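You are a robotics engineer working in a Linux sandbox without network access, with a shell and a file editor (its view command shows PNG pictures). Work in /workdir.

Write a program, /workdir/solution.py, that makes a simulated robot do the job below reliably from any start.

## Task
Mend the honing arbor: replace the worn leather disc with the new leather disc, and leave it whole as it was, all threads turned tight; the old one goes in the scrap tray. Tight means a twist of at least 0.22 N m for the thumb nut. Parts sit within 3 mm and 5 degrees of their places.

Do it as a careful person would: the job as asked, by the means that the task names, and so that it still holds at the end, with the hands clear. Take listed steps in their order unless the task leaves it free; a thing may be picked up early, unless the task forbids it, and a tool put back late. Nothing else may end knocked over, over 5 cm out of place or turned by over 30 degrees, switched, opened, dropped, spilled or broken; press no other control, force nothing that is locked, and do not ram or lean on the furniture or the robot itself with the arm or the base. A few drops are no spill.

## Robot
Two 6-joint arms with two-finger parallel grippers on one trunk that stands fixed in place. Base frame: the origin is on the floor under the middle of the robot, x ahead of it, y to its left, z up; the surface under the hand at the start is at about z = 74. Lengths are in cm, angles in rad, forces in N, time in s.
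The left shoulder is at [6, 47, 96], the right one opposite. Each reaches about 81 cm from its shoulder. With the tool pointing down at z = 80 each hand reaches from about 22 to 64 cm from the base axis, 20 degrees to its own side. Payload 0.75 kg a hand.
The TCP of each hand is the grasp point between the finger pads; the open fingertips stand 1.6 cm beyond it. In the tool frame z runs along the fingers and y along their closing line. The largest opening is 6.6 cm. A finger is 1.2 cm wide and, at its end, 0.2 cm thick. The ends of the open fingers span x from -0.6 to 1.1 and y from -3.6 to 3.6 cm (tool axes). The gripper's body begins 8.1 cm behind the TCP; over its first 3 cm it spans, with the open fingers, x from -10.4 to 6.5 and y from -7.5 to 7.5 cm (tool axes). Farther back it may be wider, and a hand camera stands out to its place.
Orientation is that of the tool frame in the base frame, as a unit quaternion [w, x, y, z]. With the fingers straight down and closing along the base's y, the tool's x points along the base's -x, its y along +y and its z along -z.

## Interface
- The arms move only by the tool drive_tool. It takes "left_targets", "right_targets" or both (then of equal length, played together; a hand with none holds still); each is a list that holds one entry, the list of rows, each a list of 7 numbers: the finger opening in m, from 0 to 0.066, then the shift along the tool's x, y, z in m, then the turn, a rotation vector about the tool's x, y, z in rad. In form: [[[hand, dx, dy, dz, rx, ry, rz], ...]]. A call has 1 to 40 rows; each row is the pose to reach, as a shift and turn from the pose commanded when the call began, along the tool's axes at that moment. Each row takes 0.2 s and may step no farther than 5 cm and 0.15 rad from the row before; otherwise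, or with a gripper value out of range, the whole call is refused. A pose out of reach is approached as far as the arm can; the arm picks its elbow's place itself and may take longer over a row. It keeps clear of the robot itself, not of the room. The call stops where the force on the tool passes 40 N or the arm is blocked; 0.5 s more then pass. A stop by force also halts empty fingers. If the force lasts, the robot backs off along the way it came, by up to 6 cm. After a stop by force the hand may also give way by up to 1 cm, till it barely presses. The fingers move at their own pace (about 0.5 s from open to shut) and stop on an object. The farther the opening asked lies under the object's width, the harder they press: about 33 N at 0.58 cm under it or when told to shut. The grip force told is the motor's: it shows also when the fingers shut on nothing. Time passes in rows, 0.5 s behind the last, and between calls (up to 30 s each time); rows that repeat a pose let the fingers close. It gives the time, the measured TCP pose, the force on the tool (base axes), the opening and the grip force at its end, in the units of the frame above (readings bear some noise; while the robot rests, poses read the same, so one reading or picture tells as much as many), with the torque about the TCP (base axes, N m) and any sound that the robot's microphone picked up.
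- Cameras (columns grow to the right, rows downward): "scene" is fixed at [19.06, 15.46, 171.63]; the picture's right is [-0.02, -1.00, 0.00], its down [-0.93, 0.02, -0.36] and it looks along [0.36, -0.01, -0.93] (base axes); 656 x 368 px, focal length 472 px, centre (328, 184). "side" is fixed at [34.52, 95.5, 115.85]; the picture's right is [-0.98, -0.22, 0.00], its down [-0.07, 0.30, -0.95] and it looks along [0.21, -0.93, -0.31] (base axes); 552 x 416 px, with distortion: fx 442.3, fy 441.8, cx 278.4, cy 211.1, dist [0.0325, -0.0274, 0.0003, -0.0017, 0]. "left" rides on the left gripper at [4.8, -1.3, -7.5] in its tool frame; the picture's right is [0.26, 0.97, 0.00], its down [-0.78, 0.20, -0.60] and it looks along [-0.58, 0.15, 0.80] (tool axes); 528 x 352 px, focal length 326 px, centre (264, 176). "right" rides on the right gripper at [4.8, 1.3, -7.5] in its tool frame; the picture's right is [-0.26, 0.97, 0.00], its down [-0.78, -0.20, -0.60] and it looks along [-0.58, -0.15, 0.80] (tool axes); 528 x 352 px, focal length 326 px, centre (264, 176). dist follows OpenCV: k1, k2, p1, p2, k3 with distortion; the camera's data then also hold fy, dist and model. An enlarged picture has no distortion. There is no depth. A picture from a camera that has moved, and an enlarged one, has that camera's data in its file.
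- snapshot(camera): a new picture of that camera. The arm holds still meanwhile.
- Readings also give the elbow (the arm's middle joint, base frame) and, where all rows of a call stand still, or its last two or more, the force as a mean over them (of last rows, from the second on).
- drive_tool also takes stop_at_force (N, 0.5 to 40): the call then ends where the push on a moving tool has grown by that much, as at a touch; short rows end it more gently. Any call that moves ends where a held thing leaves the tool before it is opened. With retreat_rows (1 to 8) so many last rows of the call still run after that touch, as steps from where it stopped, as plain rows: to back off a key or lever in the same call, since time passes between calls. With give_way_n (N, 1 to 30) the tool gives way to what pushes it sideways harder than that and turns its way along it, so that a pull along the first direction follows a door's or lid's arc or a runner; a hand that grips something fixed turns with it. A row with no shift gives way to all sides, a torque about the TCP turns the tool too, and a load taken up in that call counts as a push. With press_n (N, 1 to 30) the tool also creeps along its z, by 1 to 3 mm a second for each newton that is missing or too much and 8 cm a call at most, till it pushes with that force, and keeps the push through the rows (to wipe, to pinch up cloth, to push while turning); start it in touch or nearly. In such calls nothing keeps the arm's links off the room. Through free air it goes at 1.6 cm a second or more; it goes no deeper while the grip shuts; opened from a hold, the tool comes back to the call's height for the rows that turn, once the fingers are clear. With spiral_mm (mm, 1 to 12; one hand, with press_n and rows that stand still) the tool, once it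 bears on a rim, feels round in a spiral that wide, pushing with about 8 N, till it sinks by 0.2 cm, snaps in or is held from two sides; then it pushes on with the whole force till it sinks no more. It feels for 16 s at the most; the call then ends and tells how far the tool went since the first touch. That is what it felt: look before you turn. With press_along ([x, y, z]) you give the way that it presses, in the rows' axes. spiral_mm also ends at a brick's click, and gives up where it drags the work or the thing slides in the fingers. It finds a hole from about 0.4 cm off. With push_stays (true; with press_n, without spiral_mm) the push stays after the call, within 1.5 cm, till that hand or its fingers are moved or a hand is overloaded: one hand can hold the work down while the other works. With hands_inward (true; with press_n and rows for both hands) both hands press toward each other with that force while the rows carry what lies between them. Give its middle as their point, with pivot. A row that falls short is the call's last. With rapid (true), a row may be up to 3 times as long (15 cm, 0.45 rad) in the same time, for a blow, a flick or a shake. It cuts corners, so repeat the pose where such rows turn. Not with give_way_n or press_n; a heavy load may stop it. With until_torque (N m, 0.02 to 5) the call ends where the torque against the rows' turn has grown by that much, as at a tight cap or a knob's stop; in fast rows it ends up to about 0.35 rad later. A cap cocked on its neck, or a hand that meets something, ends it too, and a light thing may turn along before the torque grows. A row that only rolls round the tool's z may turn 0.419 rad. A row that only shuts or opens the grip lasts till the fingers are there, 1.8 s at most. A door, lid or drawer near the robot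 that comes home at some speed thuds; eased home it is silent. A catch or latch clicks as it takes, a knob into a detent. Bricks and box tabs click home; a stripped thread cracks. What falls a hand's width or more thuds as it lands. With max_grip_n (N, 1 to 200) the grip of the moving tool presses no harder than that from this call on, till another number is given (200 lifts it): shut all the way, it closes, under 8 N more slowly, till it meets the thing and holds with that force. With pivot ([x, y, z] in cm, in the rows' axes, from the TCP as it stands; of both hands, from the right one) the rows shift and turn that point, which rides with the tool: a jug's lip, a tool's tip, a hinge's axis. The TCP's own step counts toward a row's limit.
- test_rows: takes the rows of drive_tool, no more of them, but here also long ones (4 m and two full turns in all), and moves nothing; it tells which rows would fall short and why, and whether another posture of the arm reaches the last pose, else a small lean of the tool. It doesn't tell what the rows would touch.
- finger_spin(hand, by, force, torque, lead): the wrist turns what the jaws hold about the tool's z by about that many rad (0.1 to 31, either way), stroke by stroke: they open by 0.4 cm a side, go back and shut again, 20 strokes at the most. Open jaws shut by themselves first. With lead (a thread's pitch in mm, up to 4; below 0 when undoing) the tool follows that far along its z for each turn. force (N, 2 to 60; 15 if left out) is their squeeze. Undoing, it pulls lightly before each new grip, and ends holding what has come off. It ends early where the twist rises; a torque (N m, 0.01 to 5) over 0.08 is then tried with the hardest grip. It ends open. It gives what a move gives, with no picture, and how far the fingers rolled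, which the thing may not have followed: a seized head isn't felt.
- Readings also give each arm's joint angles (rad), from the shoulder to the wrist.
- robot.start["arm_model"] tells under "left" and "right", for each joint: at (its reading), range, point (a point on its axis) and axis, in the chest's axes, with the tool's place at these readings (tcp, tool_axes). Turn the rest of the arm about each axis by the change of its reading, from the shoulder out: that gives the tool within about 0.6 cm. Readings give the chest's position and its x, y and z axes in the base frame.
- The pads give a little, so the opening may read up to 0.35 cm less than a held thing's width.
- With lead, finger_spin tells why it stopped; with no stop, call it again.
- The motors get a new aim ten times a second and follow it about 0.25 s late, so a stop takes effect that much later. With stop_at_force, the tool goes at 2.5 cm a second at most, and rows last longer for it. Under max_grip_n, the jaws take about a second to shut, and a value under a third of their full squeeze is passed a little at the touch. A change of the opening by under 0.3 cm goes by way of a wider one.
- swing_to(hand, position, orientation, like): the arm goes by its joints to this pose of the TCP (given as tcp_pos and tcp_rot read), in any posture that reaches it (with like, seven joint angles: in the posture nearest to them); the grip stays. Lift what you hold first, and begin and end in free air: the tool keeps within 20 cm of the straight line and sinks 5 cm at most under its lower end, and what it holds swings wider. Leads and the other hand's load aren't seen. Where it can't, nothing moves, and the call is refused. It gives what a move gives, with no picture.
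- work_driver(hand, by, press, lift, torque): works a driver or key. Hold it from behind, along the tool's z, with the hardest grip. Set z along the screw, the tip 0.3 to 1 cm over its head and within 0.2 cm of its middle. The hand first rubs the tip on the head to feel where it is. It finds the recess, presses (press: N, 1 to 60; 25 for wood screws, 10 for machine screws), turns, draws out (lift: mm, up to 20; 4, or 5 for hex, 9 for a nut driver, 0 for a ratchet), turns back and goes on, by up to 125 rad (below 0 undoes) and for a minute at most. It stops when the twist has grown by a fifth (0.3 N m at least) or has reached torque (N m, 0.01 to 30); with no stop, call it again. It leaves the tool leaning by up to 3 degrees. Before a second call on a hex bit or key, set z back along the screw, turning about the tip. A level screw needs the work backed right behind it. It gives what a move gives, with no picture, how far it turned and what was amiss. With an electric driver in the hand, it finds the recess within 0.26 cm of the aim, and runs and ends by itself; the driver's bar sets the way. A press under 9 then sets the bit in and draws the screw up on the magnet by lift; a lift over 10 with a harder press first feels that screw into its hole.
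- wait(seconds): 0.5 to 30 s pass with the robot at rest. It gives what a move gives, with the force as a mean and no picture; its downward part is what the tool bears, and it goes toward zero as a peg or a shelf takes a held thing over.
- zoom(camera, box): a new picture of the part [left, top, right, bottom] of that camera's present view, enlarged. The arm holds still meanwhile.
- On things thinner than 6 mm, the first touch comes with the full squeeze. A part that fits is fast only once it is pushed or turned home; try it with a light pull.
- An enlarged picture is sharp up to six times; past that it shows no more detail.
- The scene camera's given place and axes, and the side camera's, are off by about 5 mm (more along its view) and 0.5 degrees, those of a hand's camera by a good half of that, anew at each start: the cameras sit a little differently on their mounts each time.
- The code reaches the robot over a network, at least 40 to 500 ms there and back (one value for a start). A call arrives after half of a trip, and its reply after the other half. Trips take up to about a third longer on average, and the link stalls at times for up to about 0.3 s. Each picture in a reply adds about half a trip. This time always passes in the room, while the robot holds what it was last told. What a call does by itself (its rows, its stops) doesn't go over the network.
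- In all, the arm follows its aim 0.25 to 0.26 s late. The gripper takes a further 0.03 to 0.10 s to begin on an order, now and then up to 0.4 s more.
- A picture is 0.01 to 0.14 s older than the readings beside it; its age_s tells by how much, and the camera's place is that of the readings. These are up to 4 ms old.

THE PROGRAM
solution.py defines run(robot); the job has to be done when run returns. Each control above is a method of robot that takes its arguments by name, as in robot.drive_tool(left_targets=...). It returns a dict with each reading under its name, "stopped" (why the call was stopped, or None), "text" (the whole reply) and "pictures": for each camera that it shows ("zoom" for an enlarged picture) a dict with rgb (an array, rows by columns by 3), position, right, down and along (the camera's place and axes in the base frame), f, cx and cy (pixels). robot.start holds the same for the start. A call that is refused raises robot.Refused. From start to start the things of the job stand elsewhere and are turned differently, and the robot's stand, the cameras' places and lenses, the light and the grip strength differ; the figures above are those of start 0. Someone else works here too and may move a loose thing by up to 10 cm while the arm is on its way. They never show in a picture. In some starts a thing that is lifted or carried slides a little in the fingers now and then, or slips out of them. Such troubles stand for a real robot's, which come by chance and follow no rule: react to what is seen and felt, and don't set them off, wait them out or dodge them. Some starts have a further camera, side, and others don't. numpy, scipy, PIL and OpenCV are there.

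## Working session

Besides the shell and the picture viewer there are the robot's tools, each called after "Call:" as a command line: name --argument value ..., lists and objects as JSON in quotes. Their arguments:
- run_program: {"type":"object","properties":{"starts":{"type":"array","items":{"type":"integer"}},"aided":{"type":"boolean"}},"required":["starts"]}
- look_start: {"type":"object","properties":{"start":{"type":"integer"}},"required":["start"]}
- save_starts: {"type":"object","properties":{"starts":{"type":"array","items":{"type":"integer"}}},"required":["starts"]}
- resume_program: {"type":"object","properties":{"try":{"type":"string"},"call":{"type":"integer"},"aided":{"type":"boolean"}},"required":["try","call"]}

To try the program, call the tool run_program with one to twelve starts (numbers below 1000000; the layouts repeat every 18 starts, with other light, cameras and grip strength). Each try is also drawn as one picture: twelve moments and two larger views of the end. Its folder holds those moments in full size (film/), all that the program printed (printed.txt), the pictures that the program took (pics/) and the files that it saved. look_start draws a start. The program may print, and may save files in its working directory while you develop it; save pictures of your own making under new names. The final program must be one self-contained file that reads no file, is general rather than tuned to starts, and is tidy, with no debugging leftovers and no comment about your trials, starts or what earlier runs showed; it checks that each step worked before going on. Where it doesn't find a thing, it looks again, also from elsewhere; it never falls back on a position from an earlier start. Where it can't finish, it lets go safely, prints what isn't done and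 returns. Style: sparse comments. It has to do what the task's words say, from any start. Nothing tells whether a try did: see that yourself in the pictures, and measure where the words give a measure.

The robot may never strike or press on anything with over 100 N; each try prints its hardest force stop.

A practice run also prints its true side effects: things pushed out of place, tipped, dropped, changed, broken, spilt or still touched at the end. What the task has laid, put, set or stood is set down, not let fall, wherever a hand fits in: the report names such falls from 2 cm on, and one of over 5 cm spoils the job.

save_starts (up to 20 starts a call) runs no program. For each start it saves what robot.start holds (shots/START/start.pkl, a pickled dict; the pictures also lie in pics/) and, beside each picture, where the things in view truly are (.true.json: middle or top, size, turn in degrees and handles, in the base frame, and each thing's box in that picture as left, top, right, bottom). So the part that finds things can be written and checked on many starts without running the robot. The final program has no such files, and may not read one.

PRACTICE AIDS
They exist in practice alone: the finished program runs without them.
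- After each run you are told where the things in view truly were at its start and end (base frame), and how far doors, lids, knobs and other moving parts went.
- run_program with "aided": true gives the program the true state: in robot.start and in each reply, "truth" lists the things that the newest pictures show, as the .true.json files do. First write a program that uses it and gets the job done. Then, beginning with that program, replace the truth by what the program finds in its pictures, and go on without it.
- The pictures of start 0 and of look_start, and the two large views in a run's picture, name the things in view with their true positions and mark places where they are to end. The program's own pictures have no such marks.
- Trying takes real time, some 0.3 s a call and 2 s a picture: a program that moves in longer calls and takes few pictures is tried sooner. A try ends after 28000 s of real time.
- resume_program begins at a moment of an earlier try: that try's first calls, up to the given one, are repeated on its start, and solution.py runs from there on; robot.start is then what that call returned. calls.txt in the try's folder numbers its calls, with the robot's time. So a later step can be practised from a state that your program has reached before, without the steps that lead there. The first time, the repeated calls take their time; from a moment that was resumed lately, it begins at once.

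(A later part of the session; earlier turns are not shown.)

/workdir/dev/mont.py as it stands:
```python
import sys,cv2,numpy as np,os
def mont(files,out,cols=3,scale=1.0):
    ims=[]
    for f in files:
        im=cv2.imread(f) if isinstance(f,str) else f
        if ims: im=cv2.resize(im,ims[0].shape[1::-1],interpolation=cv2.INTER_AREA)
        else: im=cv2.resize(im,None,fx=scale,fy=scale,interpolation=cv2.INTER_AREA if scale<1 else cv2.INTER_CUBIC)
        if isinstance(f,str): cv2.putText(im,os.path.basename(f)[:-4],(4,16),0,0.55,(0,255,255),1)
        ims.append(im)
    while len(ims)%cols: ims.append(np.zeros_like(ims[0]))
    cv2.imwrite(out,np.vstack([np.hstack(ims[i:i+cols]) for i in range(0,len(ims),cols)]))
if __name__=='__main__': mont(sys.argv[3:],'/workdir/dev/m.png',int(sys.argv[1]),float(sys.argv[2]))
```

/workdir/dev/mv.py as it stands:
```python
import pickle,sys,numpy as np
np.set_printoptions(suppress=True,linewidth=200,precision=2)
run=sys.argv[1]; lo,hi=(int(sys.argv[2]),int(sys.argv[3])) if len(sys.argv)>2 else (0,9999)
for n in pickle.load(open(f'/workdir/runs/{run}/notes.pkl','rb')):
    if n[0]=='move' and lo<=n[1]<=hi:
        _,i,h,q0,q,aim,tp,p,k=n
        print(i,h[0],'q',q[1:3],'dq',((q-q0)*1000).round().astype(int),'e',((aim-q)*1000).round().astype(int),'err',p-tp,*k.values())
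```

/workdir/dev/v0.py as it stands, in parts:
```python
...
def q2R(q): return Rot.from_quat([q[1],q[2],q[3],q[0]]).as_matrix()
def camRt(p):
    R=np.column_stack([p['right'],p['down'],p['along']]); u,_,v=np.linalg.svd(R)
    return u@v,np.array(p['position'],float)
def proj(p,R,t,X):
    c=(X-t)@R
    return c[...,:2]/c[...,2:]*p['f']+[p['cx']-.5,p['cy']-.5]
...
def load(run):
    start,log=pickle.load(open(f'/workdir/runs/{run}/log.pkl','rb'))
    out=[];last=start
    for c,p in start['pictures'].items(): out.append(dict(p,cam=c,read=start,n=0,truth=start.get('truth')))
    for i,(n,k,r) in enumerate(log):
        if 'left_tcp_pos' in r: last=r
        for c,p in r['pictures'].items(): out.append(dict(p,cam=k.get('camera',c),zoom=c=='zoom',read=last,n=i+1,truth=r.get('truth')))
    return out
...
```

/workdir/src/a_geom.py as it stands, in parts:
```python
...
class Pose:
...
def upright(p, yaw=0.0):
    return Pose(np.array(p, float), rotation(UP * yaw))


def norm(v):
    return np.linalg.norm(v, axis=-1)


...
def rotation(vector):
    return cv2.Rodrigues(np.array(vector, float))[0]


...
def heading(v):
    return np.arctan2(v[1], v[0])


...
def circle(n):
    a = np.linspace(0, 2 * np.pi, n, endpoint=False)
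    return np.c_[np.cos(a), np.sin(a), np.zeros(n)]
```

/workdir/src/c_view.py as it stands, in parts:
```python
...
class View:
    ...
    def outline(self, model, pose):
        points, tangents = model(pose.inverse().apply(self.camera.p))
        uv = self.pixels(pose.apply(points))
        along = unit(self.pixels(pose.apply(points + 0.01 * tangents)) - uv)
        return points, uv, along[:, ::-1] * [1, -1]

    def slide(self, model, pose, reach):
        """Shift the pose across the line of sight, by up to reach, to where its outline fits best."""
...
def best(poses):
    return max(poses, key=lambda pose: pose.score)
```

View /workdir/start0/pics/000_side.png

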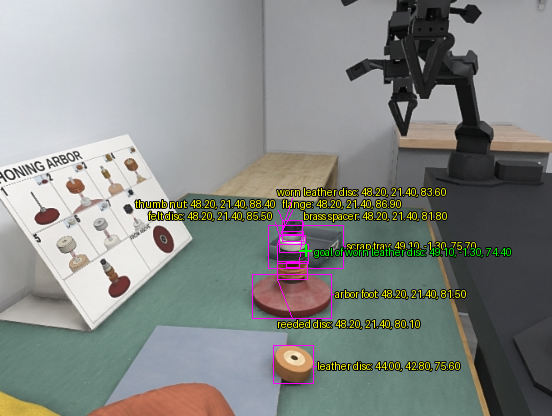

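View /workdir/start0/pics/000_scene.png

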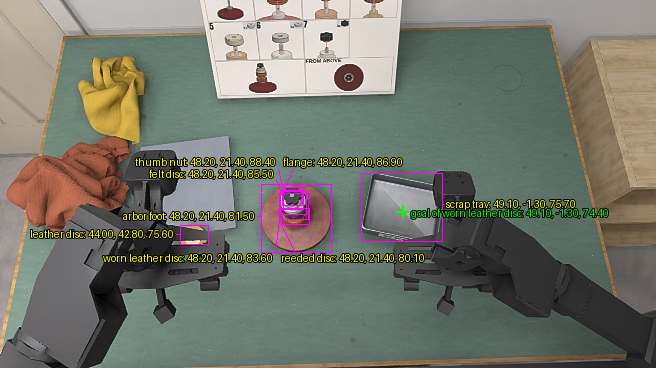

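```bash
cd /workdir && cat dev/e5.py dev/t7.py dev/kin.py; ls runs/007_start1 runs/007_start1/pics; python3 dev/t7.py 008_start1; python3 dev/t7.py 008_start4
```

```text
def run(robot):
    d=Dev(robot)
    try: job(d)
    finally: d.save()
def job(d):
    u=np.array([.5,-.866,0]); v=np.cross([0,0,1],u); Z=np.array([0,0,1.])
    ext={104.44:50,104.48:57}.get(round(d.last['right_tcp_pos'][2],2),38)
    d.swing([30,-35,104],DOWN,'right')
    a=np.array([6,47,90.])+ext*u; R=Rz(-np.pi/3)@DOWN
    d.swing(a-5*u,R)
    def waits(n=3):
        for i in range(n): d.call('wait',seconds=.5)['cmd']=('left',)+d.cmd['left']
    d.to(a,R); waits(); d.to(a,R,hold=4); d.to(a,R,hold=4)
    p=a
    for w,n in ((-.05*u,10),(.05*v,8),(-.05*v,10),(-.1*Z,6)):
        for i in range(n): p=p+w; d.to(p,R,hold=1)
    for w in (2*u,2*v,3*Z,-3*Z):
        p=p+w; d.to(p,R,step=.2); waits(2)
from kin import *
import sys
np.set_printoptions(suppress=True,linewidth=200,precision=2)
B=np.array([[.5,-.866,0],[.866,.5,0],[0,0,1]])
for run in sys.argv[1:]:
    start,log=pickle.load(open(f'/workdir/runs/{run}/log.pkl','rb')); K=Kin(start,'left'); ql=K.q0; p0=log[2][2]['cmd'][1]
    print(run,p0)
    for n,k,r in log[1:]:
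        q=np.array(r['left_joint angles'])[J6]; qc=K.ik(r['cmd'][1],r['cmd'][2],q)
        print(n[:4],'%4.1f'%r['time'],B@(r['cmd'][1]-p0),B@(r['left_tcp_pos']-p0),'e',((qc-q)*1000).round().astype(int),'F',(B@r['left_wrist_force']).round().astype(int)); ql=q
from v0 import *
J6=[0,1,3,4,5,6]
class Kin:
    def __init__(s,start,h):
        m=start['arm_model'][h]; c=np.array(start['chest position']); c=np.array([0,0,96.])
        s.q0=np.array(m['at'])[J6]; s.pt=np.array(m['point'])[J6]+c; s.ax=np.array(m['axis'])[J6]; s.ax/=np.linalg.norm(s.ax,axis=1)[:,None]
        s.tcp=np.array(m['tcp'])+c; u,_,v=np.linalg.svd(np.array(m['tool_axes']).T); s.R=u@v
    def fk(s,q):
        R=np.eye(3);t=np.zeros(3);ax=[];pt=[]
        for i in range(6):
            ax.append(R@s.ax[i]); pt.append(R@s.pt[i]+t)
            Ri=RV(s.ax[i]*(q[i]-s.q0[i])); t=t+R@(s.pt[i]-Ri@s.pt[i]); R=R@Ri
        p=R@s.tcp+t; ax=np.array(ax)
        return p,R@s.R,np.vstack([np.cross(ax,p-np.array(pt)).T,ax.T])
    def ik(s,p,R,q):
        q=np.array(q,float)
        for _ in range(20):
            p0,R0,J=s.fk(q); q+=np.linalg.solve(J,np.r_[p-p0,Rot.from_matrix(R@R0.T).as_rotvec()])
        return q
runs/007_start1:
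calls.txt
film
film.png
log.pkl
notes.pkl
pics
printed.txt
solution.py

runs/007_start1/pics:
000_left.json
000_left.png
000_right.json
000_right.png
000_scene.json
000_scene.png
000_side.json
000_side.png
002_left.json
002_left.png
005_left.json
005_left.png
016_left.json
016_left.png
060_left.json
060_left.png
062_left.json
062_left.png
066_left.json
066_left.png
106_left.json
106_left.png
008_start1 [31.   3.7 90. ]
swin  3.6 [-5.  0.  0.] [-5.07  0.11  0.  ] e [ 2 -1  2  2 -5 -6] F [2 0 1]
driv  4.8 [0. 0. 0.] [-0.6  -0.02 -0.5 ] e [ -2   5 -27   2   7  -6] F [-7  1  0]
wait  6.0 [0. 0. 0.] [-0.41 -0.02 -0.54] e [ -2   0 -18   2   4  -6] F [-6  1 -1]
wait  7.3 [0. 0. 0.] [-0.39 -0.02 -0.54] e [ -2   0 -16   2   4  -6] F [-6  1  0]
wait  8.6 [0. 0. 0.] [-0.38 -0.02 -0.53] e [ -2  -2 -16   2   4  -6] F [-5 -1  0]
driv 10.4 [0. 0. 0.] [-0.36 -0.02 -0.53] e [ -2  -2 -14   2   4  -6] F [-4  0  0]
driv 12.1 [0. 0. 0.] [-0.36 -0.04 -0.53] e [ -2  -2 -14   2   2  -6] F [-3  0  0]
driv 13.3 [-0.05  0.    0.  ] [-0.35 -0.04 -0.53] e [ -2  -4 -10   2   1  -6] F [-5  0  0]
driv 14.4 [-0.1  0.   0. ] [-0.34 -0.03 -0.54] e [-2 -8 -7  2 -1 -6] F [-3  0  1]
driv 15.6 [-0.15  0.    0.  ] [-0.35 -0.04 -0.55] e [ -2 -10  -4   2  -2  -4] F [1 0 1]
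driv 16.8 [-0.2  0.   0. ] [-0.37 -0.04 -0.58] e [ -2 -11  -2   2  -3  -4] F [2 0 1]
driv 17.9 [-0.25  0.    0.  ] [-0.38 -0.02 -0.58] e [ -2 -13   1   2  -3  -4] F [ 2 -1  1]
driv 19.1 [-0.3  0.   0. ] [-0.49 -0.02 -0.81] e [ -2 -15  -3   2  -1  -4] F [ 3 -1  1]
driv 20.3 [-0.35  0.    0.  ] [-0.51 -0.02 -0.83] e [ -2 -17   0   2  -2  -4] F [3 0 1]
driv 21.5 [-0.4  0.   0. ] [-0.53 -0.02 -0.86] e [ -2 -19   1   2  -3  -4] F [3 1 1]
driv 22.6 [-0.45  0.    0.  ] [-0.62 -0.03 -0.93] e [ -2 -20   0   2  -5  -4] F [4 0 0]
driv 23.8 [-0.5  0.   0. ] [-0.71 -0.03 -1.03] e [ -2 -22   0   2  -4  -4] F [5 1 2]
driv 25.0 [-0.5   0.05  0.  ] [-0.73 -0.04 -1.1 ] e [ -3 -22  -2   2  -1  -4] F [5 0 0]
driv 26.2 [-0.5  0.1  0. ] [-0.75 -0.03 -1.12] e [ -4 -22  -3   2  -1  -5] F [4 0 0]
driv 27.4 [-0.5   0.15  0.  ] [-0.76 -0.02 -1.14] e [ -5 -22  -3   2  -1  -4] F [ 3 -1  1]
driv 28.5 [-0.5  0.2  0. ] [-0.77 -0.02 -1.14] e [ -6 -22  -3   2  -1  -5] F [1 0 0]
driv 29.7 [-0.5   0.25  0.  ] [-0.75  0.09 -1.14] e [ -3 -22  -3   2  -1  -4] F [-1  0  0]
driv 30.9 [-0.5  0.3  0. ] [-0.72  0.17 -1.15] e [ -3 -22  -3   2  -1  -4] F [ 0 -1  0]
driv 32.1 [-0.5   0.35  0.  ] [-0.71  0.18 -1.15] e [ -4 -22  -3   2  -1  -5] F [0 0 0]
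driv 33.2 [-0.5  0.4  0. ] [-0.72  0.2  -1.15] e [ -5 -22  -3   2  -1  -6] F [ 2 -1  0]
driv 34.4 [-0.5   0.35  0.  ] [-0.74  0.21 -1.16] e [ -4 -22  -3   2  -1  -5] F [2 0 1]
driv 35.6 [-0.5  0.3  0. ] [-0.73  0.21 -1.16] e [ -3 -22  -3   2  -1  -4] F [-1 -1 -2]
driv 36.7 [-0.5   0.25  0.  ] [-0.73  0.21 -1.16] e [ -2 -22  -3   2  -1  -3] F [1 0 0]
driv 37.9 [-0.5  0.2  0. ] [-0.74  0.22 -1.16] e [ -1 -22  -5   2  -1  -2] F [ 1  1 -1]
driv 39.0 [-0.5   0.15  0.  ] [-0.74  0.22 -1.16] e [  0 -20  -5   2  -1  -1] F [ 1  0 -1]
driv 40.2 [-0.5  0.1  0. ] [-0.74  0.21 -1.16] e [  1 -20  -5   2  -1   0] F [ 2  0 -1]
driv 41.4 [-0.5   0.05  0.  ] [-0.75  0.2  -1.16] e [  2 -20  -5   2  -1   1] F [1 0 0]
driv 42.6 [-0.5  0.   0. ] [-0.76  0.14 -1.17] e [  2 -20  -5   2  -1   1] F [3 0 1]
driv 43.8 [-0.5  -0.05  0.  ] [-0.8   0.13 -1.15] e [  3 -20  -5   2  -1   2] F [1 1 0]
driv 45.0 [-0.5 -0.1  0. ] [-0.79  0.07 -1.15] e [  2 -20  -5   2  -1   1] F [-1  1 -1]
driv 46.1 [-0.5 -0.1 -0.1] [-0.8   0.06 -1.15] e [  2 -19  -3   2  -4   1] F [2 0 0]
driv 47.2 [-0.5 -0.1 -0.2] [-0.76  0.05 -1.16] e [  2 -18  -3   2  -4   1] F [2 0 0]
driv 48.4 [-0.5 -0.1 -0.3] [-0.74  0.04 -1.16] e [  2 -17  -2   2  -3   1] F [2 1 1]
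driv 49.7 [-0.5 -0.1 -0.4] [-0.7   0.03 -1.18] e [  2 -16   0   2  -5   1] F [2 0 1]
driv 50.9 [-0.5 -0.1 -0.5] [-0.67  0.02 -1.24] e [  2 -15   0   2  -4   1] F [3 0 2]
driv 52.0 [-0.5 -0.1 -0.6] [-0.69  0.01 -1.29] e [  2 -14   0   2  -4   1] F [ 3 -1  2]
driv 54.8 [ 1.5 -0.1 -0.6] [ 1.2  -0.06 -1.25] e [  0  -8 -10   2   1  -1] F [-8  1 -1]
wait 56.1 [ 1.5 -0.1 -0.6] [ 1.24 -0.07 -1.24] e [ 0 -8 -8  2  1 -1] F [-7  0 -1]
wait 57.4 [ 1.5 -0.1 -0.6] [ 1.27 -0.05 -1.22] e [ 0 -8 -6  2  1 -1] F [-6  0  0]
driv 60.1 [ 1.5  1.9 -0.6] [ 1.29  1.8  -1.23] e [ -1 -10  -5   2   0  -2] F [-3 -1  0]
wait 61.4 [ 1.5  1.9 -0.6] [ 1.29  1.81 -1.24] e [ -1 -10  -5   2   0  -2] F [-3  0  0]
wait 62.6 [ 1.5  1.9 -0.6] [ 1.29  1.82 -1.25] e [ -1 -10  -5   2   0  -2] F [-2  0  1]
driv 66.4 [1.5 1.9 2.4] [0.97 1.8  0.03] e [ -1 -37 -18   2   6   0] F [-2  0 -3]
wait 67.7 [1.5 1.9 2.4] [1.   1.85 0.1 ] e [ -1 -35 -16   2   6   0] F [-1  0 -2]
wait 69.0 [1.5 1.9 2.4] [1.02 1.85 0.15] e [ -1 -35 -15   2   6   0] F [-1  0 -2]
driv 72.7 [ 1.5  1.9 -0.6] [ 1.42  1.87 -0.98] e [-1 -8  2  2 -3 -2] F [1 1 1]
wait 74.1 [ 1.5  1.9 -0.6] [ 1.39  1.87 -1.03] e [-1 -8  1  2 -3  0] F [2 0 2]
wait 75.4 [ 1.5  1.9 -0.6] [ 1.37  1.84 -1.05] e [-1 -8  1  2 -2  0] F [1 0 2]
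008_start4 [34.5  -2.36 90.  ]
swin  3.3 [-5.  0.  0.] [-5.54  0.09 -0.71] e [  2  -7 -14   0  -7  -4] F [-8  0  0]
driv  4.3 [0. 0. 0.] [-0.43  0.1  -0.87] e [  2   0 -30   0   9  -1] F [-12   0  -2]
wait  5.4 [0. 0. 0.] [-0.34  0.1  -0.85] e [  2  -3 -21   0   6  -1] F [-12   0  -2]
wait  6.4 [0. 0. 0.] [-0.33  0.1  -0.84] e [  2  -5 -20   0   6  -1] F [-11   0   0]
wait  7.5 [0. 0. 0.] [-0.31  0.09 -0.83] e [  2  -5 -20   0   6  -1] F [-10   0  -1]
driv  9.1 [0. 0. 0.] [-0.29  0.08 -0.82] e [  2  -5 -18   0   4  -1] F [-9 -1  0]
driv 10.7 [0. 0. 0.] [-0.25  0.07 -0.8 ] e [  0  -5 -16   0   4  -1] F [-7  1 -2]
driv 11.6 [-0.05  0.    0.  ] [-0.25  0.07 -0.8 ] e [ 0 -9 -9  0  1 -1] F [-7  0  0]
driv 12.6 [-0.1  0.   0. ] [-0.26  0.06 -0.82] e [  0 -12  -5   0  -2  -1] F [2 0 1]
driv 13.6 [-0.15  0.    0.  ] [-0.27  0.05 -0.85] e [  0 -17   1   0  -3  -1] F [2 1 1]
driv 14.6 [-0.2  0.   0. ] [-0.39  0.04 -1.13] e [  0 -19  -1   0  -3  -1] F [6 0 1]
driv 15.5 [-0.25  0.    0.  ] [-0.4   0.05 -1.16] e [  0 -22   4   0  -6  -1] F [ 6 -1  1]
driv 16.5 [-0.3  0.   0. ] [-0.42  0.04 -1.26] e [  0 -25   6   0  -4  -1] F [8 1 1]
driv 17.5 [-0.35  0.    0.  ] [-0.55  0.04 -1.62] e [  0 -28   0   0   0  -1] F [8 0 2]
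driv 18.5 [-0.4  0.   0. ] [-0.57  0.04 -1.65] e [  0 -31   4   0  -3  -1] F [7 0 2]
driv 19.4 [-0.45  0.    0.  ] [-0.71  0.03 -1.88] e [  0 -34   2   0  -3  -1] F [10  0  0]
driv 20.4 [-0.5  0.   0. ] [-0.72  0.02 -1.89] e [  0 -38   7   0  -5  -1] F [10  0  2]
driv 21.4 [-0.5   0.05  0.  ] [-0.73  0.02 -1.92] e [ -1 -36   5   0  -3  -2] F [9 1 0]
driv 22.4 [-0.5  0.1  0. ] [-0.74  0.02 -1.92] e [ -2 -36   3   0  -3  -3] F [9 1 2]
driv 23.4 [-0.5   0.15  0.  ] [-0.75  0.04 -1.95] e [ -2 -36   1   0  -1  -2] F [6 0 0]
driv 24.4 [-0.5  0.2  0. ] [-0.83  0.04 -2.08] e [ -3 -36  -4   0   0  -1] F [8 0 0]
driv 25.4 [-0.5   0.25  0.  ] [-0.84  0.09 -2.08] e [ -2 -36  -4   0   0  -2] F [6 0 0]
driv 26.3 [-0.5  0.3  0. ] [-0.84  0.15 -2.07] e [ -3 -36  -4   0   0  -3] F [7 1 1]
driv 27.3 [-0.5   0.35  0.  ] [-0.85  0.21 -2.07] e [ -3 -34  -6   0   0  -2] F [ 9 -1  0]
driv 28.3 [-0.5  0.4  0. ] [-0.86  0.22 -2.07] e [ -4 -33  -6   0   0  -3] F [7 0 0]
driv 29.3 [-0.5   0.35  0.  ] [-0.84  0.22 -2.06] e [ -3 -34  -6   0   0  -2] F [5 0 0]
driv 30.2 [-0.5  0.3  0. ] [-0.85  0.23 -2.06] e [ -2 -34  -6   0   0  -1] F [ 5 -1  0]
driv 31.2 [-0.5   0.25  0.  ] [-0.85  0.24 -2.04] e [ -1 -34  -6   0   0   0] F [ 0  0 -1]
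driv 32.2 [-0.5  0.2  0. ] [-0.85  0.24 -2.03] e [  0 -34  -6   0   0   1] F [ 3  1 -2]
driv 33.2 [-0.5   0.15  0.  ] [-0.85  0.24 -2.01] e [  1 -33  -6   0   0   1] F [2 0 0]
driv 34.1 [-0.5  0.1  0. ] [-0.85  0.24 -2.01] e [  1 -33  -7   0   0   2] F [ 8 -1  0]
driv 35.1 [-0.5   0.05  0.  ] [-0.85  0.23 -2.01] e [  2 -33  -7   0   2   3] F [6 0 1]
driv 36.1 [-0.5  0.   0. ] [-0.87  0.12 -2.02] e [  2 -33  -7   0   2   4] F [1 1 1]
driv 37.1 [-0.5  -0.05  0.  ] [-0.86  0.11 -2.  ] e [  3 -33  -7   0   2   5] F [1 0 0]
driv 38.1 [-0.5 -0.1  0. ] [-0.83  0.01 -1.97] e [  2 -33  -7   0   2   4] F [-2  0 -1]
driv 39.1 [-0.5 -0.1 -0.1] [-0.82  0.   -1.97] e [  2 -30  -4   0  -2   4] F [6 0 1]
driv 40.0 [-0.5 -0.1 -0.2] [-0.78 -0.   -1.97] e [  2 -30  -1   0  -3   4] F [4 0 0]
driv 41.0 [-0.5 -0.1 -0.3] [-0.78 -0.01 -1.99] e [  2 -30   0   0  -4   4] F [5 0 1]
driv 42.0 [-0.5 -0.1 -0.4] [-0.75 -0.02 -2.  ] e [  2 -29   3   0  -6   4] F [6 0 1]
driv 43.0 [-0.5 -0.1 -0.5] [-0.78 -0.01 -2.18] e [  2 -29  -2   0  -2   4] F [8 0 2]
driv 44.0 [-0.5 -0.1 -0.6] [-0.83 -0.02 -2.33] e [  2 -29  -4   0  -1   4] F [4 0 0]
driv 46.5 [ 1.5 -0.1 -0.6] [ 1.19 -0.04 -1.48] e [  2  -1 -28   0   9   4] F [-13  -1  -1]
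wait 47.6 [ 1.5 -0.1 -0.6] [ 1.21 -0.04 -1.46] e [  0  -3 -25   0   9   4] F [-12   0  -1]
wait 48.7 [ 1.5 -0.1 -0.6] [ 1.23 -0.05 -1.45] e [  0  -3 -25   0   9   4] F [-11   0  -1]
driv 51.2 [ 1.5  1.9 -0.6] [ 1.21  1.74 -1.44] e [ -3  -4 -21   0   6  -2] F [-3 -1  1]
wait 52.3 [ 1.5  1.9 -0.6] [ 1.21  1.76 -1.46] e [ -3  -4 -21   0   6   0] F [-3 -1  0]
wait 53.4 [ 1.5  1.9 -0.6] [ 1.21  1.77 -1.47] e [ -1  -4 -21   0   6   0] F [-4  0  0]
driv 57.0 [1.5 1.9 2.4] [1.13 1.83 1.45] e [ -1   6 -42   0  18   0] F [-4  0  0]
wait 58.0 [1.5 1.9 2.4] [1.14 1.84 1.46] e [ -1   0 -28   0  10   0] F [-4  0  1]
wait 59.1 [1.5 1.9 2.4] [1.14 1.85 1.47] e [     -1   56488 -106725       0   50216       0] F [-4  0  0]
driv 62.7 [ 1.5  1.9 -0.6] [ 1.02  1.86 -3.67] e [ -1 -51  -4   0   0   0] F [14  0 -1]
wait 63.7 [ 1.5  1.9 -0.6] [ 1.02  1.86 -3.65] e [ -1 -49  -6   0   0   0] F [13  0 -1]
wait 64.8 [ 1.5  1.9 -0.6] [ 1.01  1.85 -3.64] e [ -1 -49  -6   0   0   0] F [12  0  0]
```

```bash
cd /workdir && python3 dev/mont.py 3 1.0 shots/{0,2,7,9,13,16}/pics/000_left.png runs/007_start1/pics/{002,005,066}_left.png
```

```text
(no output)
```

View /workdir/dev/m.png

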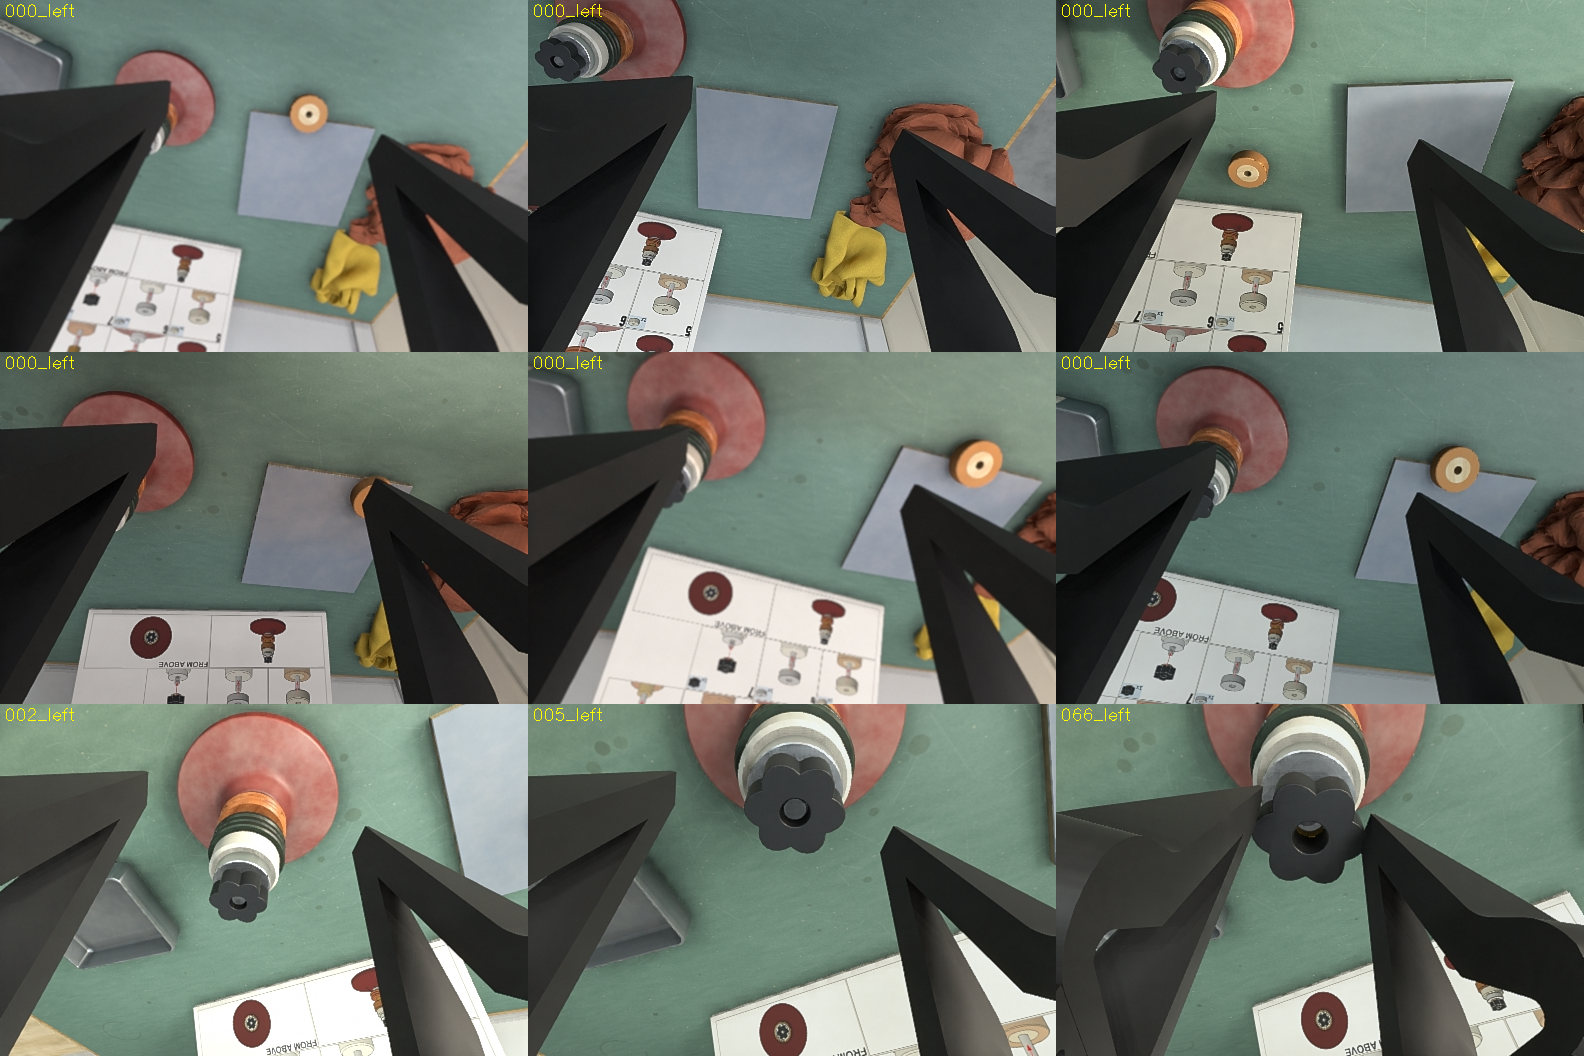

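```bash
cd /workdir && grep -v truth runs/007_start1/printed.txt | cut -c1-150 | head -42; cd dev; python3 mv.py 007_start1 0 16; python3 mv.py 007_start9 0 14;  python3 mv.py 007_start11 0 14; cd ..; python3 dev/t7.py 008_start7 | sed -n '2,5p;40,60p'
```

```text
[2 3s] arbor [43.71 14.21 73.56] tilt [-0.4 -3.7] yaw 35 s 0.93 top [43.62 13.21 88.83] mount 1.0
[4 6s] arbor [43.95 12.91 73.98] tilt [-0.  -0.2] yaw 44 s 0.84 top [43.93 12.87 89.28] mount 1.0
[4 6s] lean 0.0 skew [-3.151 -2.359  0.001]
[10 16s] at nut [-0.052 -0.03  -0.006]
[12 20s] width 3.35 [0.018 0.01  0.064]
[14 24s] w 3.35 [-0.042 -0.03   0.184] [ 0.23 -0.09 -0.01]
[16 29s]   w 3.31
[17 33s] w 3.3 [-0.062  0.02   0.424] [ 0.12 -0.24 -0.08]
[19 39s]   w 3.28
[20 43s] w 3.28 [-0.012 -0.11   0.644] [ 0.13 -0.12 -0.02]
[25 54s]   w 3.34
[26 57s] w 3.34 [-0.002 -0.07   0.474] [ 0.12 -0.09  0.01]
[28 63s]   w 3.39
[29 66s] w 3.42 [-0.042  0.03   0.714] [ 0.08 -0.26 -0.09]
[31 72s]   w 3.33
[32 76s] w 3.31 [-0.022 -0.04   0.924] [ 0.12 -0.19 -0.01]
[39 89s]   w 3.25
[40 93s] w 3.27 [ 0.178 -0.83   1.504] [ 0.12 -0.18 -0.01]
[42 98s]   w 3.27
[43 102s] w 3.27 [ 0.068 -0.49   1.634] [ 0.06  0.09 -0.03]
[48 109s] lift [-0.22  0.26  0.78] 3.29
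[49 109s] nut [43.99 12.54 89.51] tilt [-5.5 -0.2] yaw 42 s 0.57 rel arbor [ 0.057 -0.324 15.537]
[52 116s] down [-0.08  0.48  0.53]
[56 128s] w 0.0 [-0.782  0.14   1.644] [0.   0.01 0.05] -5.370001219893004
[63 145s] w 3.3 [-0.252 -0.15   1.154] [-0.02 -0.04  0.01] -5.383000338965104
[66 156s] w 1.8 [1.228 1.01  2.314] [ 0.04 -0.23  0.01] -5.372001135000298
[69 166s] w 0.0 [-0.262 -0.26   2.104] [ 0.03 -0.01 -0.02] -5.374000666962458
[77 182s] STOP drive_tool stopped in row 3 (left hand): the held thing left the tool; the commanded pose is now the measured one
[77 182s] w 0.02 [0.738 0.89  0.064] [-0.1  -0.05 -0.07] -0.7939981191001111
time: 181.8
left_tcp_pos: [44.67, 13.75, 89.74]
left_tcp_rot: [0.034, -0.531, 0.847, 0.0]
left_wrist_force: [-2.8, 2.6, 4.9]
left_moment: [-0.1, -0.05, -0.07]
left_gripper_width: 0.02
left_gripper_force: 24.2
left_joint angles: [0.735, 0.592, 0.0, 1.246, -0.066, 1.286, 1.873]
left_elbow: [22.15, 32.57, 117.64]
right_tcp_pos: [28.59, -4.87, 104.49]
right_tcp_rot: [-0.002, -0.001, 1.0, -0.005]
right_wrist_force: [-0.7, -0.7, 0.0]
right_moment: [-0.03, 0.0, -0.04]
1 l q [0.24 1.58] dq [-114  209  278    4 -504 -867] e [ 0 -4  3 -2 -3  3] err [ 0.1  -0.06  0.25] 3
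3 l q [0.61 1.13] dq [  14  365 -448  -54  127   33] e [  2  -1 -19  -3  11   6] err [-0.03 -0.01 -0.06] 3
5 l q [0.64 1.17] dq [ -2  33  34  -8 -61 -45] e [-4 -2  0  0  1 -7] err [-0.11 -0.08 -0.12] 4 3
6 l q [0.64 1.16] dq [ -5   1 -10   0  13 -16] e [ -2  -2 -12   2   0  -1] err [0.07 0.13 0.13] 2 3
7 l q [0.64 1.17] dq [  1   0   8   1 -10  11] e [ 2 -2 -2  5  0  1] err [-0.    0.08 -0.1 ] 2 3
8 l q [0.64 1.16] dq [ 0  1 -4  7  1 -7] e [  2  -3 -10   0  -1   1] err [-0.04 -0.07 -0.06] 2 3
9 l q [0.64 1.17] dq [ 0 -2  3 -1 -2  0] e [  2 -44  -2  -3   0   3] err [-0.05 -0.04  0.02] 2 3
10 l q [0.64 1.17] dq [ 0 -1  0  0  0  0] e [  2 -43  -2  -6  -1   5] err [-0.05 -0.03  0.03] 2 3
1 l q [0.53 1.13] dq [ -84  376 -298   -2  -96 -881] e [  0  -1 -11   4  -3  -2] err [0.07 0.08 0.36] 3
3 l q [0.89 0.62] dq [ -23  357 -509   64   61  -16] e [ -1  10 -39   1  15   0] err [-0.21  0.09 -0.23] 3
4 l q [0.9  0.59] dq [ -1  11 -31  -4  15   0] e [ -1  10 -37  -1  13   0] err [0.01 0.02 0.05] 2 3
6 l q [0.96 0.55] dq [  6  65 -36   6 -11 -42] e [  3  -4 -11   0  -2  -5] err [ 0.31 -0.29 -0.05] 4 3
7 l q [0.94 0.58] dq [  1 -22  30  -2   0  -9] e [  3 -43  -3   0  -1  -2] err [0.02 0.02 0.32] 2 3
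8 l q [0.94 0.58] dq [1 1 1 2 6 0] e [  2   1 -16  -1   8   8] err [-0.15  0.07  0.16] 2 3
9 l q [0.95 0.57] dq [ -1  10 -12   0  -2   7] e [ -1  -4 -10  -1  -5   5] err [ 0.01 -0.04 -0.08] 2 3
1 l q [0.48 1.21] dq [-173  486 -413    1  -92 -678] e [ -1   7 -29   0  14  -2] err [-0.15  0.08  0.21] 3
3 l q [0.92 0.55] dq [ -18  439 -658   24  182   -7] e [ -2 -13   8   0  -9  -1] err [ 0.06 -0.07 -0.14] 3
5 l q [0.96 0.57] dq [  8  33  19   2 -30  97] e [ 3 -9 -4 -1  0  3] err [0.03 0.04 0.13] 4 3
swin  3.6 [-5. -0.  0.] [-5.17  0.09 -0.94] e [  2 -30   4   2  -5 -11] F [ 5  1 -2]
driv  4.8 [0. 0. 0.] [-0.56  0.01 -0.38] e [  0   7 -21   2   8  -8] F [-4  0  0]
wait  6.0 [0. 0. 0.] [-0.45  0.03 -0.4 ] e [  0   1 -16   2   8  -6] F [-4  0 -1]
wait  7.3 [0. 0. 0.] [-0.43  0.04 -0.39] e [  0   1 -16   2   6  -6] F [-3 -1  0]
driv 49.4 [-0.5 -0.1 -0.4] [-0.69 -0.05 -0.84] e [-1 -7 -4  3  0 -5] F [1 0 2]
driv 50.5 [-0.5 -0.1 -0.5] [-0.64 -0.06 -0.86] e [-1 -6 -4  3  0 -5] F [2 1 1]
driv 51.7 [-0.5 -0.1 -0.6] [-0.66 -0.06 -0.88] e [-1 -5 -3  3 -3 -5] F [0 1 1]
driv 54.4 [ 1.5 -0.1 -0.6] [ 1.04 -0.08 -1.  ] e [ -2   1 -19   3   6  -7] F [-5  1  0]
wait 55.7 [ 1.5 -0.1 -0.6] [ 1.06 -0.08 -1.01] e [ -2   1 -17   3   6  -7] F [-5  1 -1]
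wait 56.9 [ 1.5 -0.1 -0.6] [ 1.09 -0.1  -1.  ] e [ -2   1 -15   3   6  -7] F [-4  0  1]
driv 59.7 [ 1.5  1.9 -0.6] [ 1.12  1.7  -1.03] e [ -6  -3 -14   3   5 -12] F [-4 -1  0]
wait 60.9 [ 1.5  1.9 -0.6] [ 1.15  1.7  -1.03] e [ -6  -3 -14   3   5 -12] F [-5 -1  0]
wait 62.3 [ 1.5  1.9 -0.6] [ 1.17  1.72 -1.03] e [ -6  -3 -12   3   5 -12] F [-5 -1  1]
driv 66.1 [1.5 1.9 2.4] [0.98 1.88 0.64] e [ -1 -33 -16   3   7  -7] F [ 0  0 -3]
wait 67.3 [1.5 1.9 2.4] [1.01 1.87 0.69] e [ -1 -33 -16   3   6  -7] F [ 0  0 -4]
wait 68.6 [1.5 1.9 2.4] [1.01 1.87 0.72] e [ -1 -33 -14   3   6  -7] F [ 0  0 -2]
driv 72.4 [ 1.5  1.9 -0.6] [ 1.49  1.92 -0.59] e [-1 -2  2  3 -3 -7] F [1 0 3]
wait 73.7 [ 1.5  1.9 -0.6] [ 1.48  1.93 -0.69] e [-1 -3  2  3 -2 -7] F [1 0 2]
wait 74.9 [ 1.5  1.9 -0.6] [ 1.45  1.93 -0.72] e [-1 -3  0  3 -2 -7] F [1 0 2]
```

```bash
cd /workdir && cat > dev/hand.py <<'E'
from v0 import *
import glob
ims=[]
for s in range(18):
    st=pickle.load(open(f'/workdir/shots/{s}/start.pkl','rb'))
    for cam in ('side','scene'):
        if cam not in st['pictures']: continue
        p=st['pictures'][cam]; R,t=camRt(p)
        for h in ('left','right'):
            P=np.array(st[h+'_tcp_pos']); Q=q2R(st[h+'_tcp_rot'])
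            c=proj(p,R,t,P+Q@[-3,0,-10.]); d=(P-t)@R[:,2]; r=int(20*p['f']/d)
            H,W=p['rgb'].shape[:2]
            if not(r*.5<c[0]<W-r*.5 and r*.5<c[1]<H-r*.5) or abs((P-t)[2])/np.linalg.norm(P-t)>.4: continue
            k=400/(2*r); M=np.array([[k,0,200-k*c[0]],[0,k,200-k*c[1]]])
            im=cv2.warpAffine(np.array(p['rgb'])[...,::-1].copy(),M,(400,400),flags=cv2.INTER_CUBIC)
            im=(255*(im/255)**.6).astype(np.uint8)
            G=np.array([[x,0,z] for x in range(-15,11,5) for z in range(-25,1,5)],float)
            uv=proj(p,R,t,P+G@Q.T)*k+M[:,2]
            for u in uv: cv2.circle(im,tuple(u.astype(int)),2,(0,255,255),-1)
            cv2.putText(im,f'{s} {cam} {h}',(4,16),0,.5,(0,0,255)); ims.append(im)
print(len(ims))
from mont import mont
mont(ims[:8],'/workdir/dev/m.png',4)
E
cd dev && python3 hand.py
```

```text
21
```

View /workdir/dev/m.png

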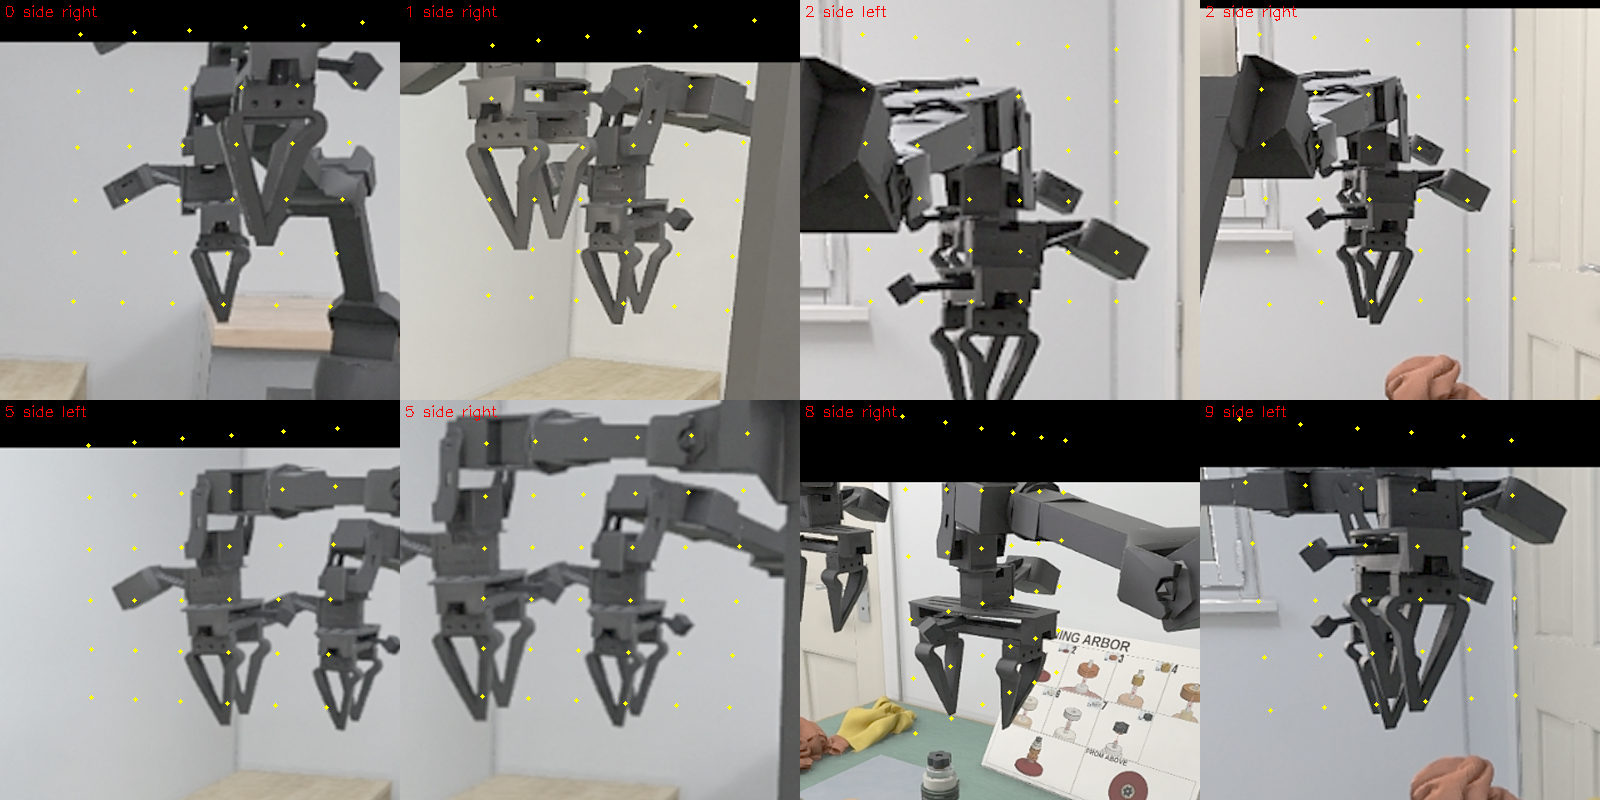

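```bash
cd /workdir && cat shots/0/pics/000_right.true.json | head -c 1500; cat > dev/lib.py <<'E'
import glob
for f in sorted(glob.glob('/workdir/src/*.py')): exec(compile(open(f).read(),f,'exec'))
import pickle, json, sys, time
from mont import mont
np.set_printoptions(suppress=True,linewidth=200,precision=2)
def shot(s): return pickle.load(open(f'/workdir/shots/{s}/start.pkl','rb'))
def truths(s):
    out={}
    for f in glob.glob(f'/workdir/shots/{s}/pics/*.true.json'):
        j=json.load(open(f))
        for t in (j if isinstance(j,list) else j['things']):
            if 'centre' in t: out[t['name']]=t
    return out
def overlay(v,uvs,crop=None,size=400,text='',gamma=.8):
    im=(255*v.rgb[...,::-1]**gamma).astype(np.uint8).copy()
    if crop:
        a=np.concatenate(uvs); c=(a.min(0)+a.max(0))/2; r=(a.max(0)-a.min(0)).max()/2*crop; k=size/2/r
        M=np.array([[k,0,size/2-k*c[0]],[0,k,size/2-k*c[1]]]); im=cv2.warpAffine(im,M,(size,size),flags=cv2.INTER_CUBIC)
    else: M=np.eye(2,3)
    for uv,col in zip(uvs,[(0,255,255),(0,0,255),(255,0,255),(255,255,0)]*9):
        for u in uv@M[:,:2].T+M[:,2]:
            if np.abs(u).max()<5000: cv2.circle(im,tuple(np.round(u*16).astype(int)),10,col,-1,cv2.LINE_AA,4)
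    cv2.putText(im,text,(4,16),0,.5,(0,0,255),1); return im
E
cat > dev/t8.py <<'E'
from lib import *
ims=[]
for s in (0,1,2,3,5,7,9,13):
    st=shot(s); T=truths(s)['scrap tray']; v=View(st['pictures']['right'])
    g=upright(np.r_[T['centre'][:2],74],np.radians(T['yaw']))
    f=best(v.fit(tray_model,v.slide(tray_model,Pose(g.p,g.R@rotation(UP*k)),4),[2,2,1,.06,.06,.1]) for k in (0,np.pi/2))
    print(s,T['centre'],T['size'],T['yaw'],f.p,np.degrees(heading(f.R[:,0])),f.score)
    ims.append(overlay(v,[v.outline(tray_model,f)[1]],1.4,text=f'{s} {f.score:.2f}'))
mont(ims,'/workdir/dev/m.png',4)
E
cd dev && python3 t8.py
```

```text
{"time_s": 0.0, "things": [{"name": "arbor foot", "centre": [48.2, 21.4, 81.5], "size": [15.0, 15.0, 14.9], "yaw": -91.0, "tilt": 0, "foot_top_z": [74.0, 88.9], "box": [455, 53, 528, 97]}, {"name": "reeded disc", "centre": [48.2, 21.4, 80.1], "size": [5.8, 5.8, 1.8], "yaw": -91.0, "tilt": 0, "foot_top_z": [79.2, 81.0]}, {"name": "brass spacer", "centre": [48.2, 21.4, 81.8], "size": [2.4, 2.4, 1.6], "yaw": -91.0, "tilt": 0, "foot_top_z": [81.0, 82.6]}, {"name": "leather disc", "centre": [44.0, 42.8, 75.6], "size": [5.6, 5.6, 2.0], "yaw": 67.0, "tilt": 13, "foot_top_z": [73.8, 77.4]}, {"name": "felt disc", "centre": [48.2, 21.4, 85.5], "size": [4.8, 4.8, 1.8], "yaw": -91.0, "tilt": 0, "foot_top_z": [84.6, 86.4]}, {"name": "flange", "centre": [48.2, 21.4, 86.9], "size": [3.8, 3.8, 1.1], "yaw": -91.0, "tilt": 0, "foot_top_z": [86.4, 87.5]}, {"name": "thumb nut", "centre": [48.2, 21.4, 88.4], "size": [3.4, 3.4, 1.8], "yaw": -91.0, "tilt": 0, "foot_top_z": [87.5, 89.3]}, {"name": "worn leather disc", "centre": [48.2, 21.4, 83.6], "size": [5.6, 5.6, 2.0], "yaw": -91.0, "tilt": 0, "foot_top_z": [82.6, 84.6]}, {"name": "scrap tray", "top": [49.1, -1.3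, 74.4], "size": [15.4, 12.4], "yaw": -104.0}, {"name": "scrap tray", "centre": [49.1, -1.3, 75.7], "size": [16.0, 13.0, 3.5], "yaw": -104.0, "tilt": 0, "foot_top_z": [74.0, 77.5], "box": [252, 123, 389, 222]}]}0 [49.1, -1.3, 75.7] [16.0, 13.0, 3.5] -104.0 [50.43  1.65 75.4 ] -100.6518160911077 1.0
1 [49.9, -13.3, 75.7] [16.0, 13.0, 3.5] -95.0 [ 49.42 -12.32  74.29] -95.25751470660786 1.0
2 [55.1, -3.4, 75.7] [16.0, 13.0, 3.5] -121.0 [55.96 -2.41 74.57] -120.79373073610377 0.9875
3 [46.9, -7.9, 75.7] [16.0, 13.0, 3.5] -77.0 [47.1  -8.21 73.9 ] -75.11857457861393 1.0
5 [50.1, -9.4, 75.7] [16.0, 13.0, 3.5] -77.0 [49.2  -8.65 72.92] -75.42520215975318 0.9
7 [49.1, -13.6, 75.7] [16.0, 13.0, 3.5] -88.0 [ 46.8  -14.96  73.09] -89.49704272930656 0.8503045Traceback (most recent call last):
  File "/workdir/dev/t8.py", line 4, in <module>
    st=shot(s); T=truths(s)['scrap tray']; v=View(st['pictures']['right'])
                  ~~~~~~~~~^^^^^^^^^^^^^^
KeyError: 'scrap tray'
```

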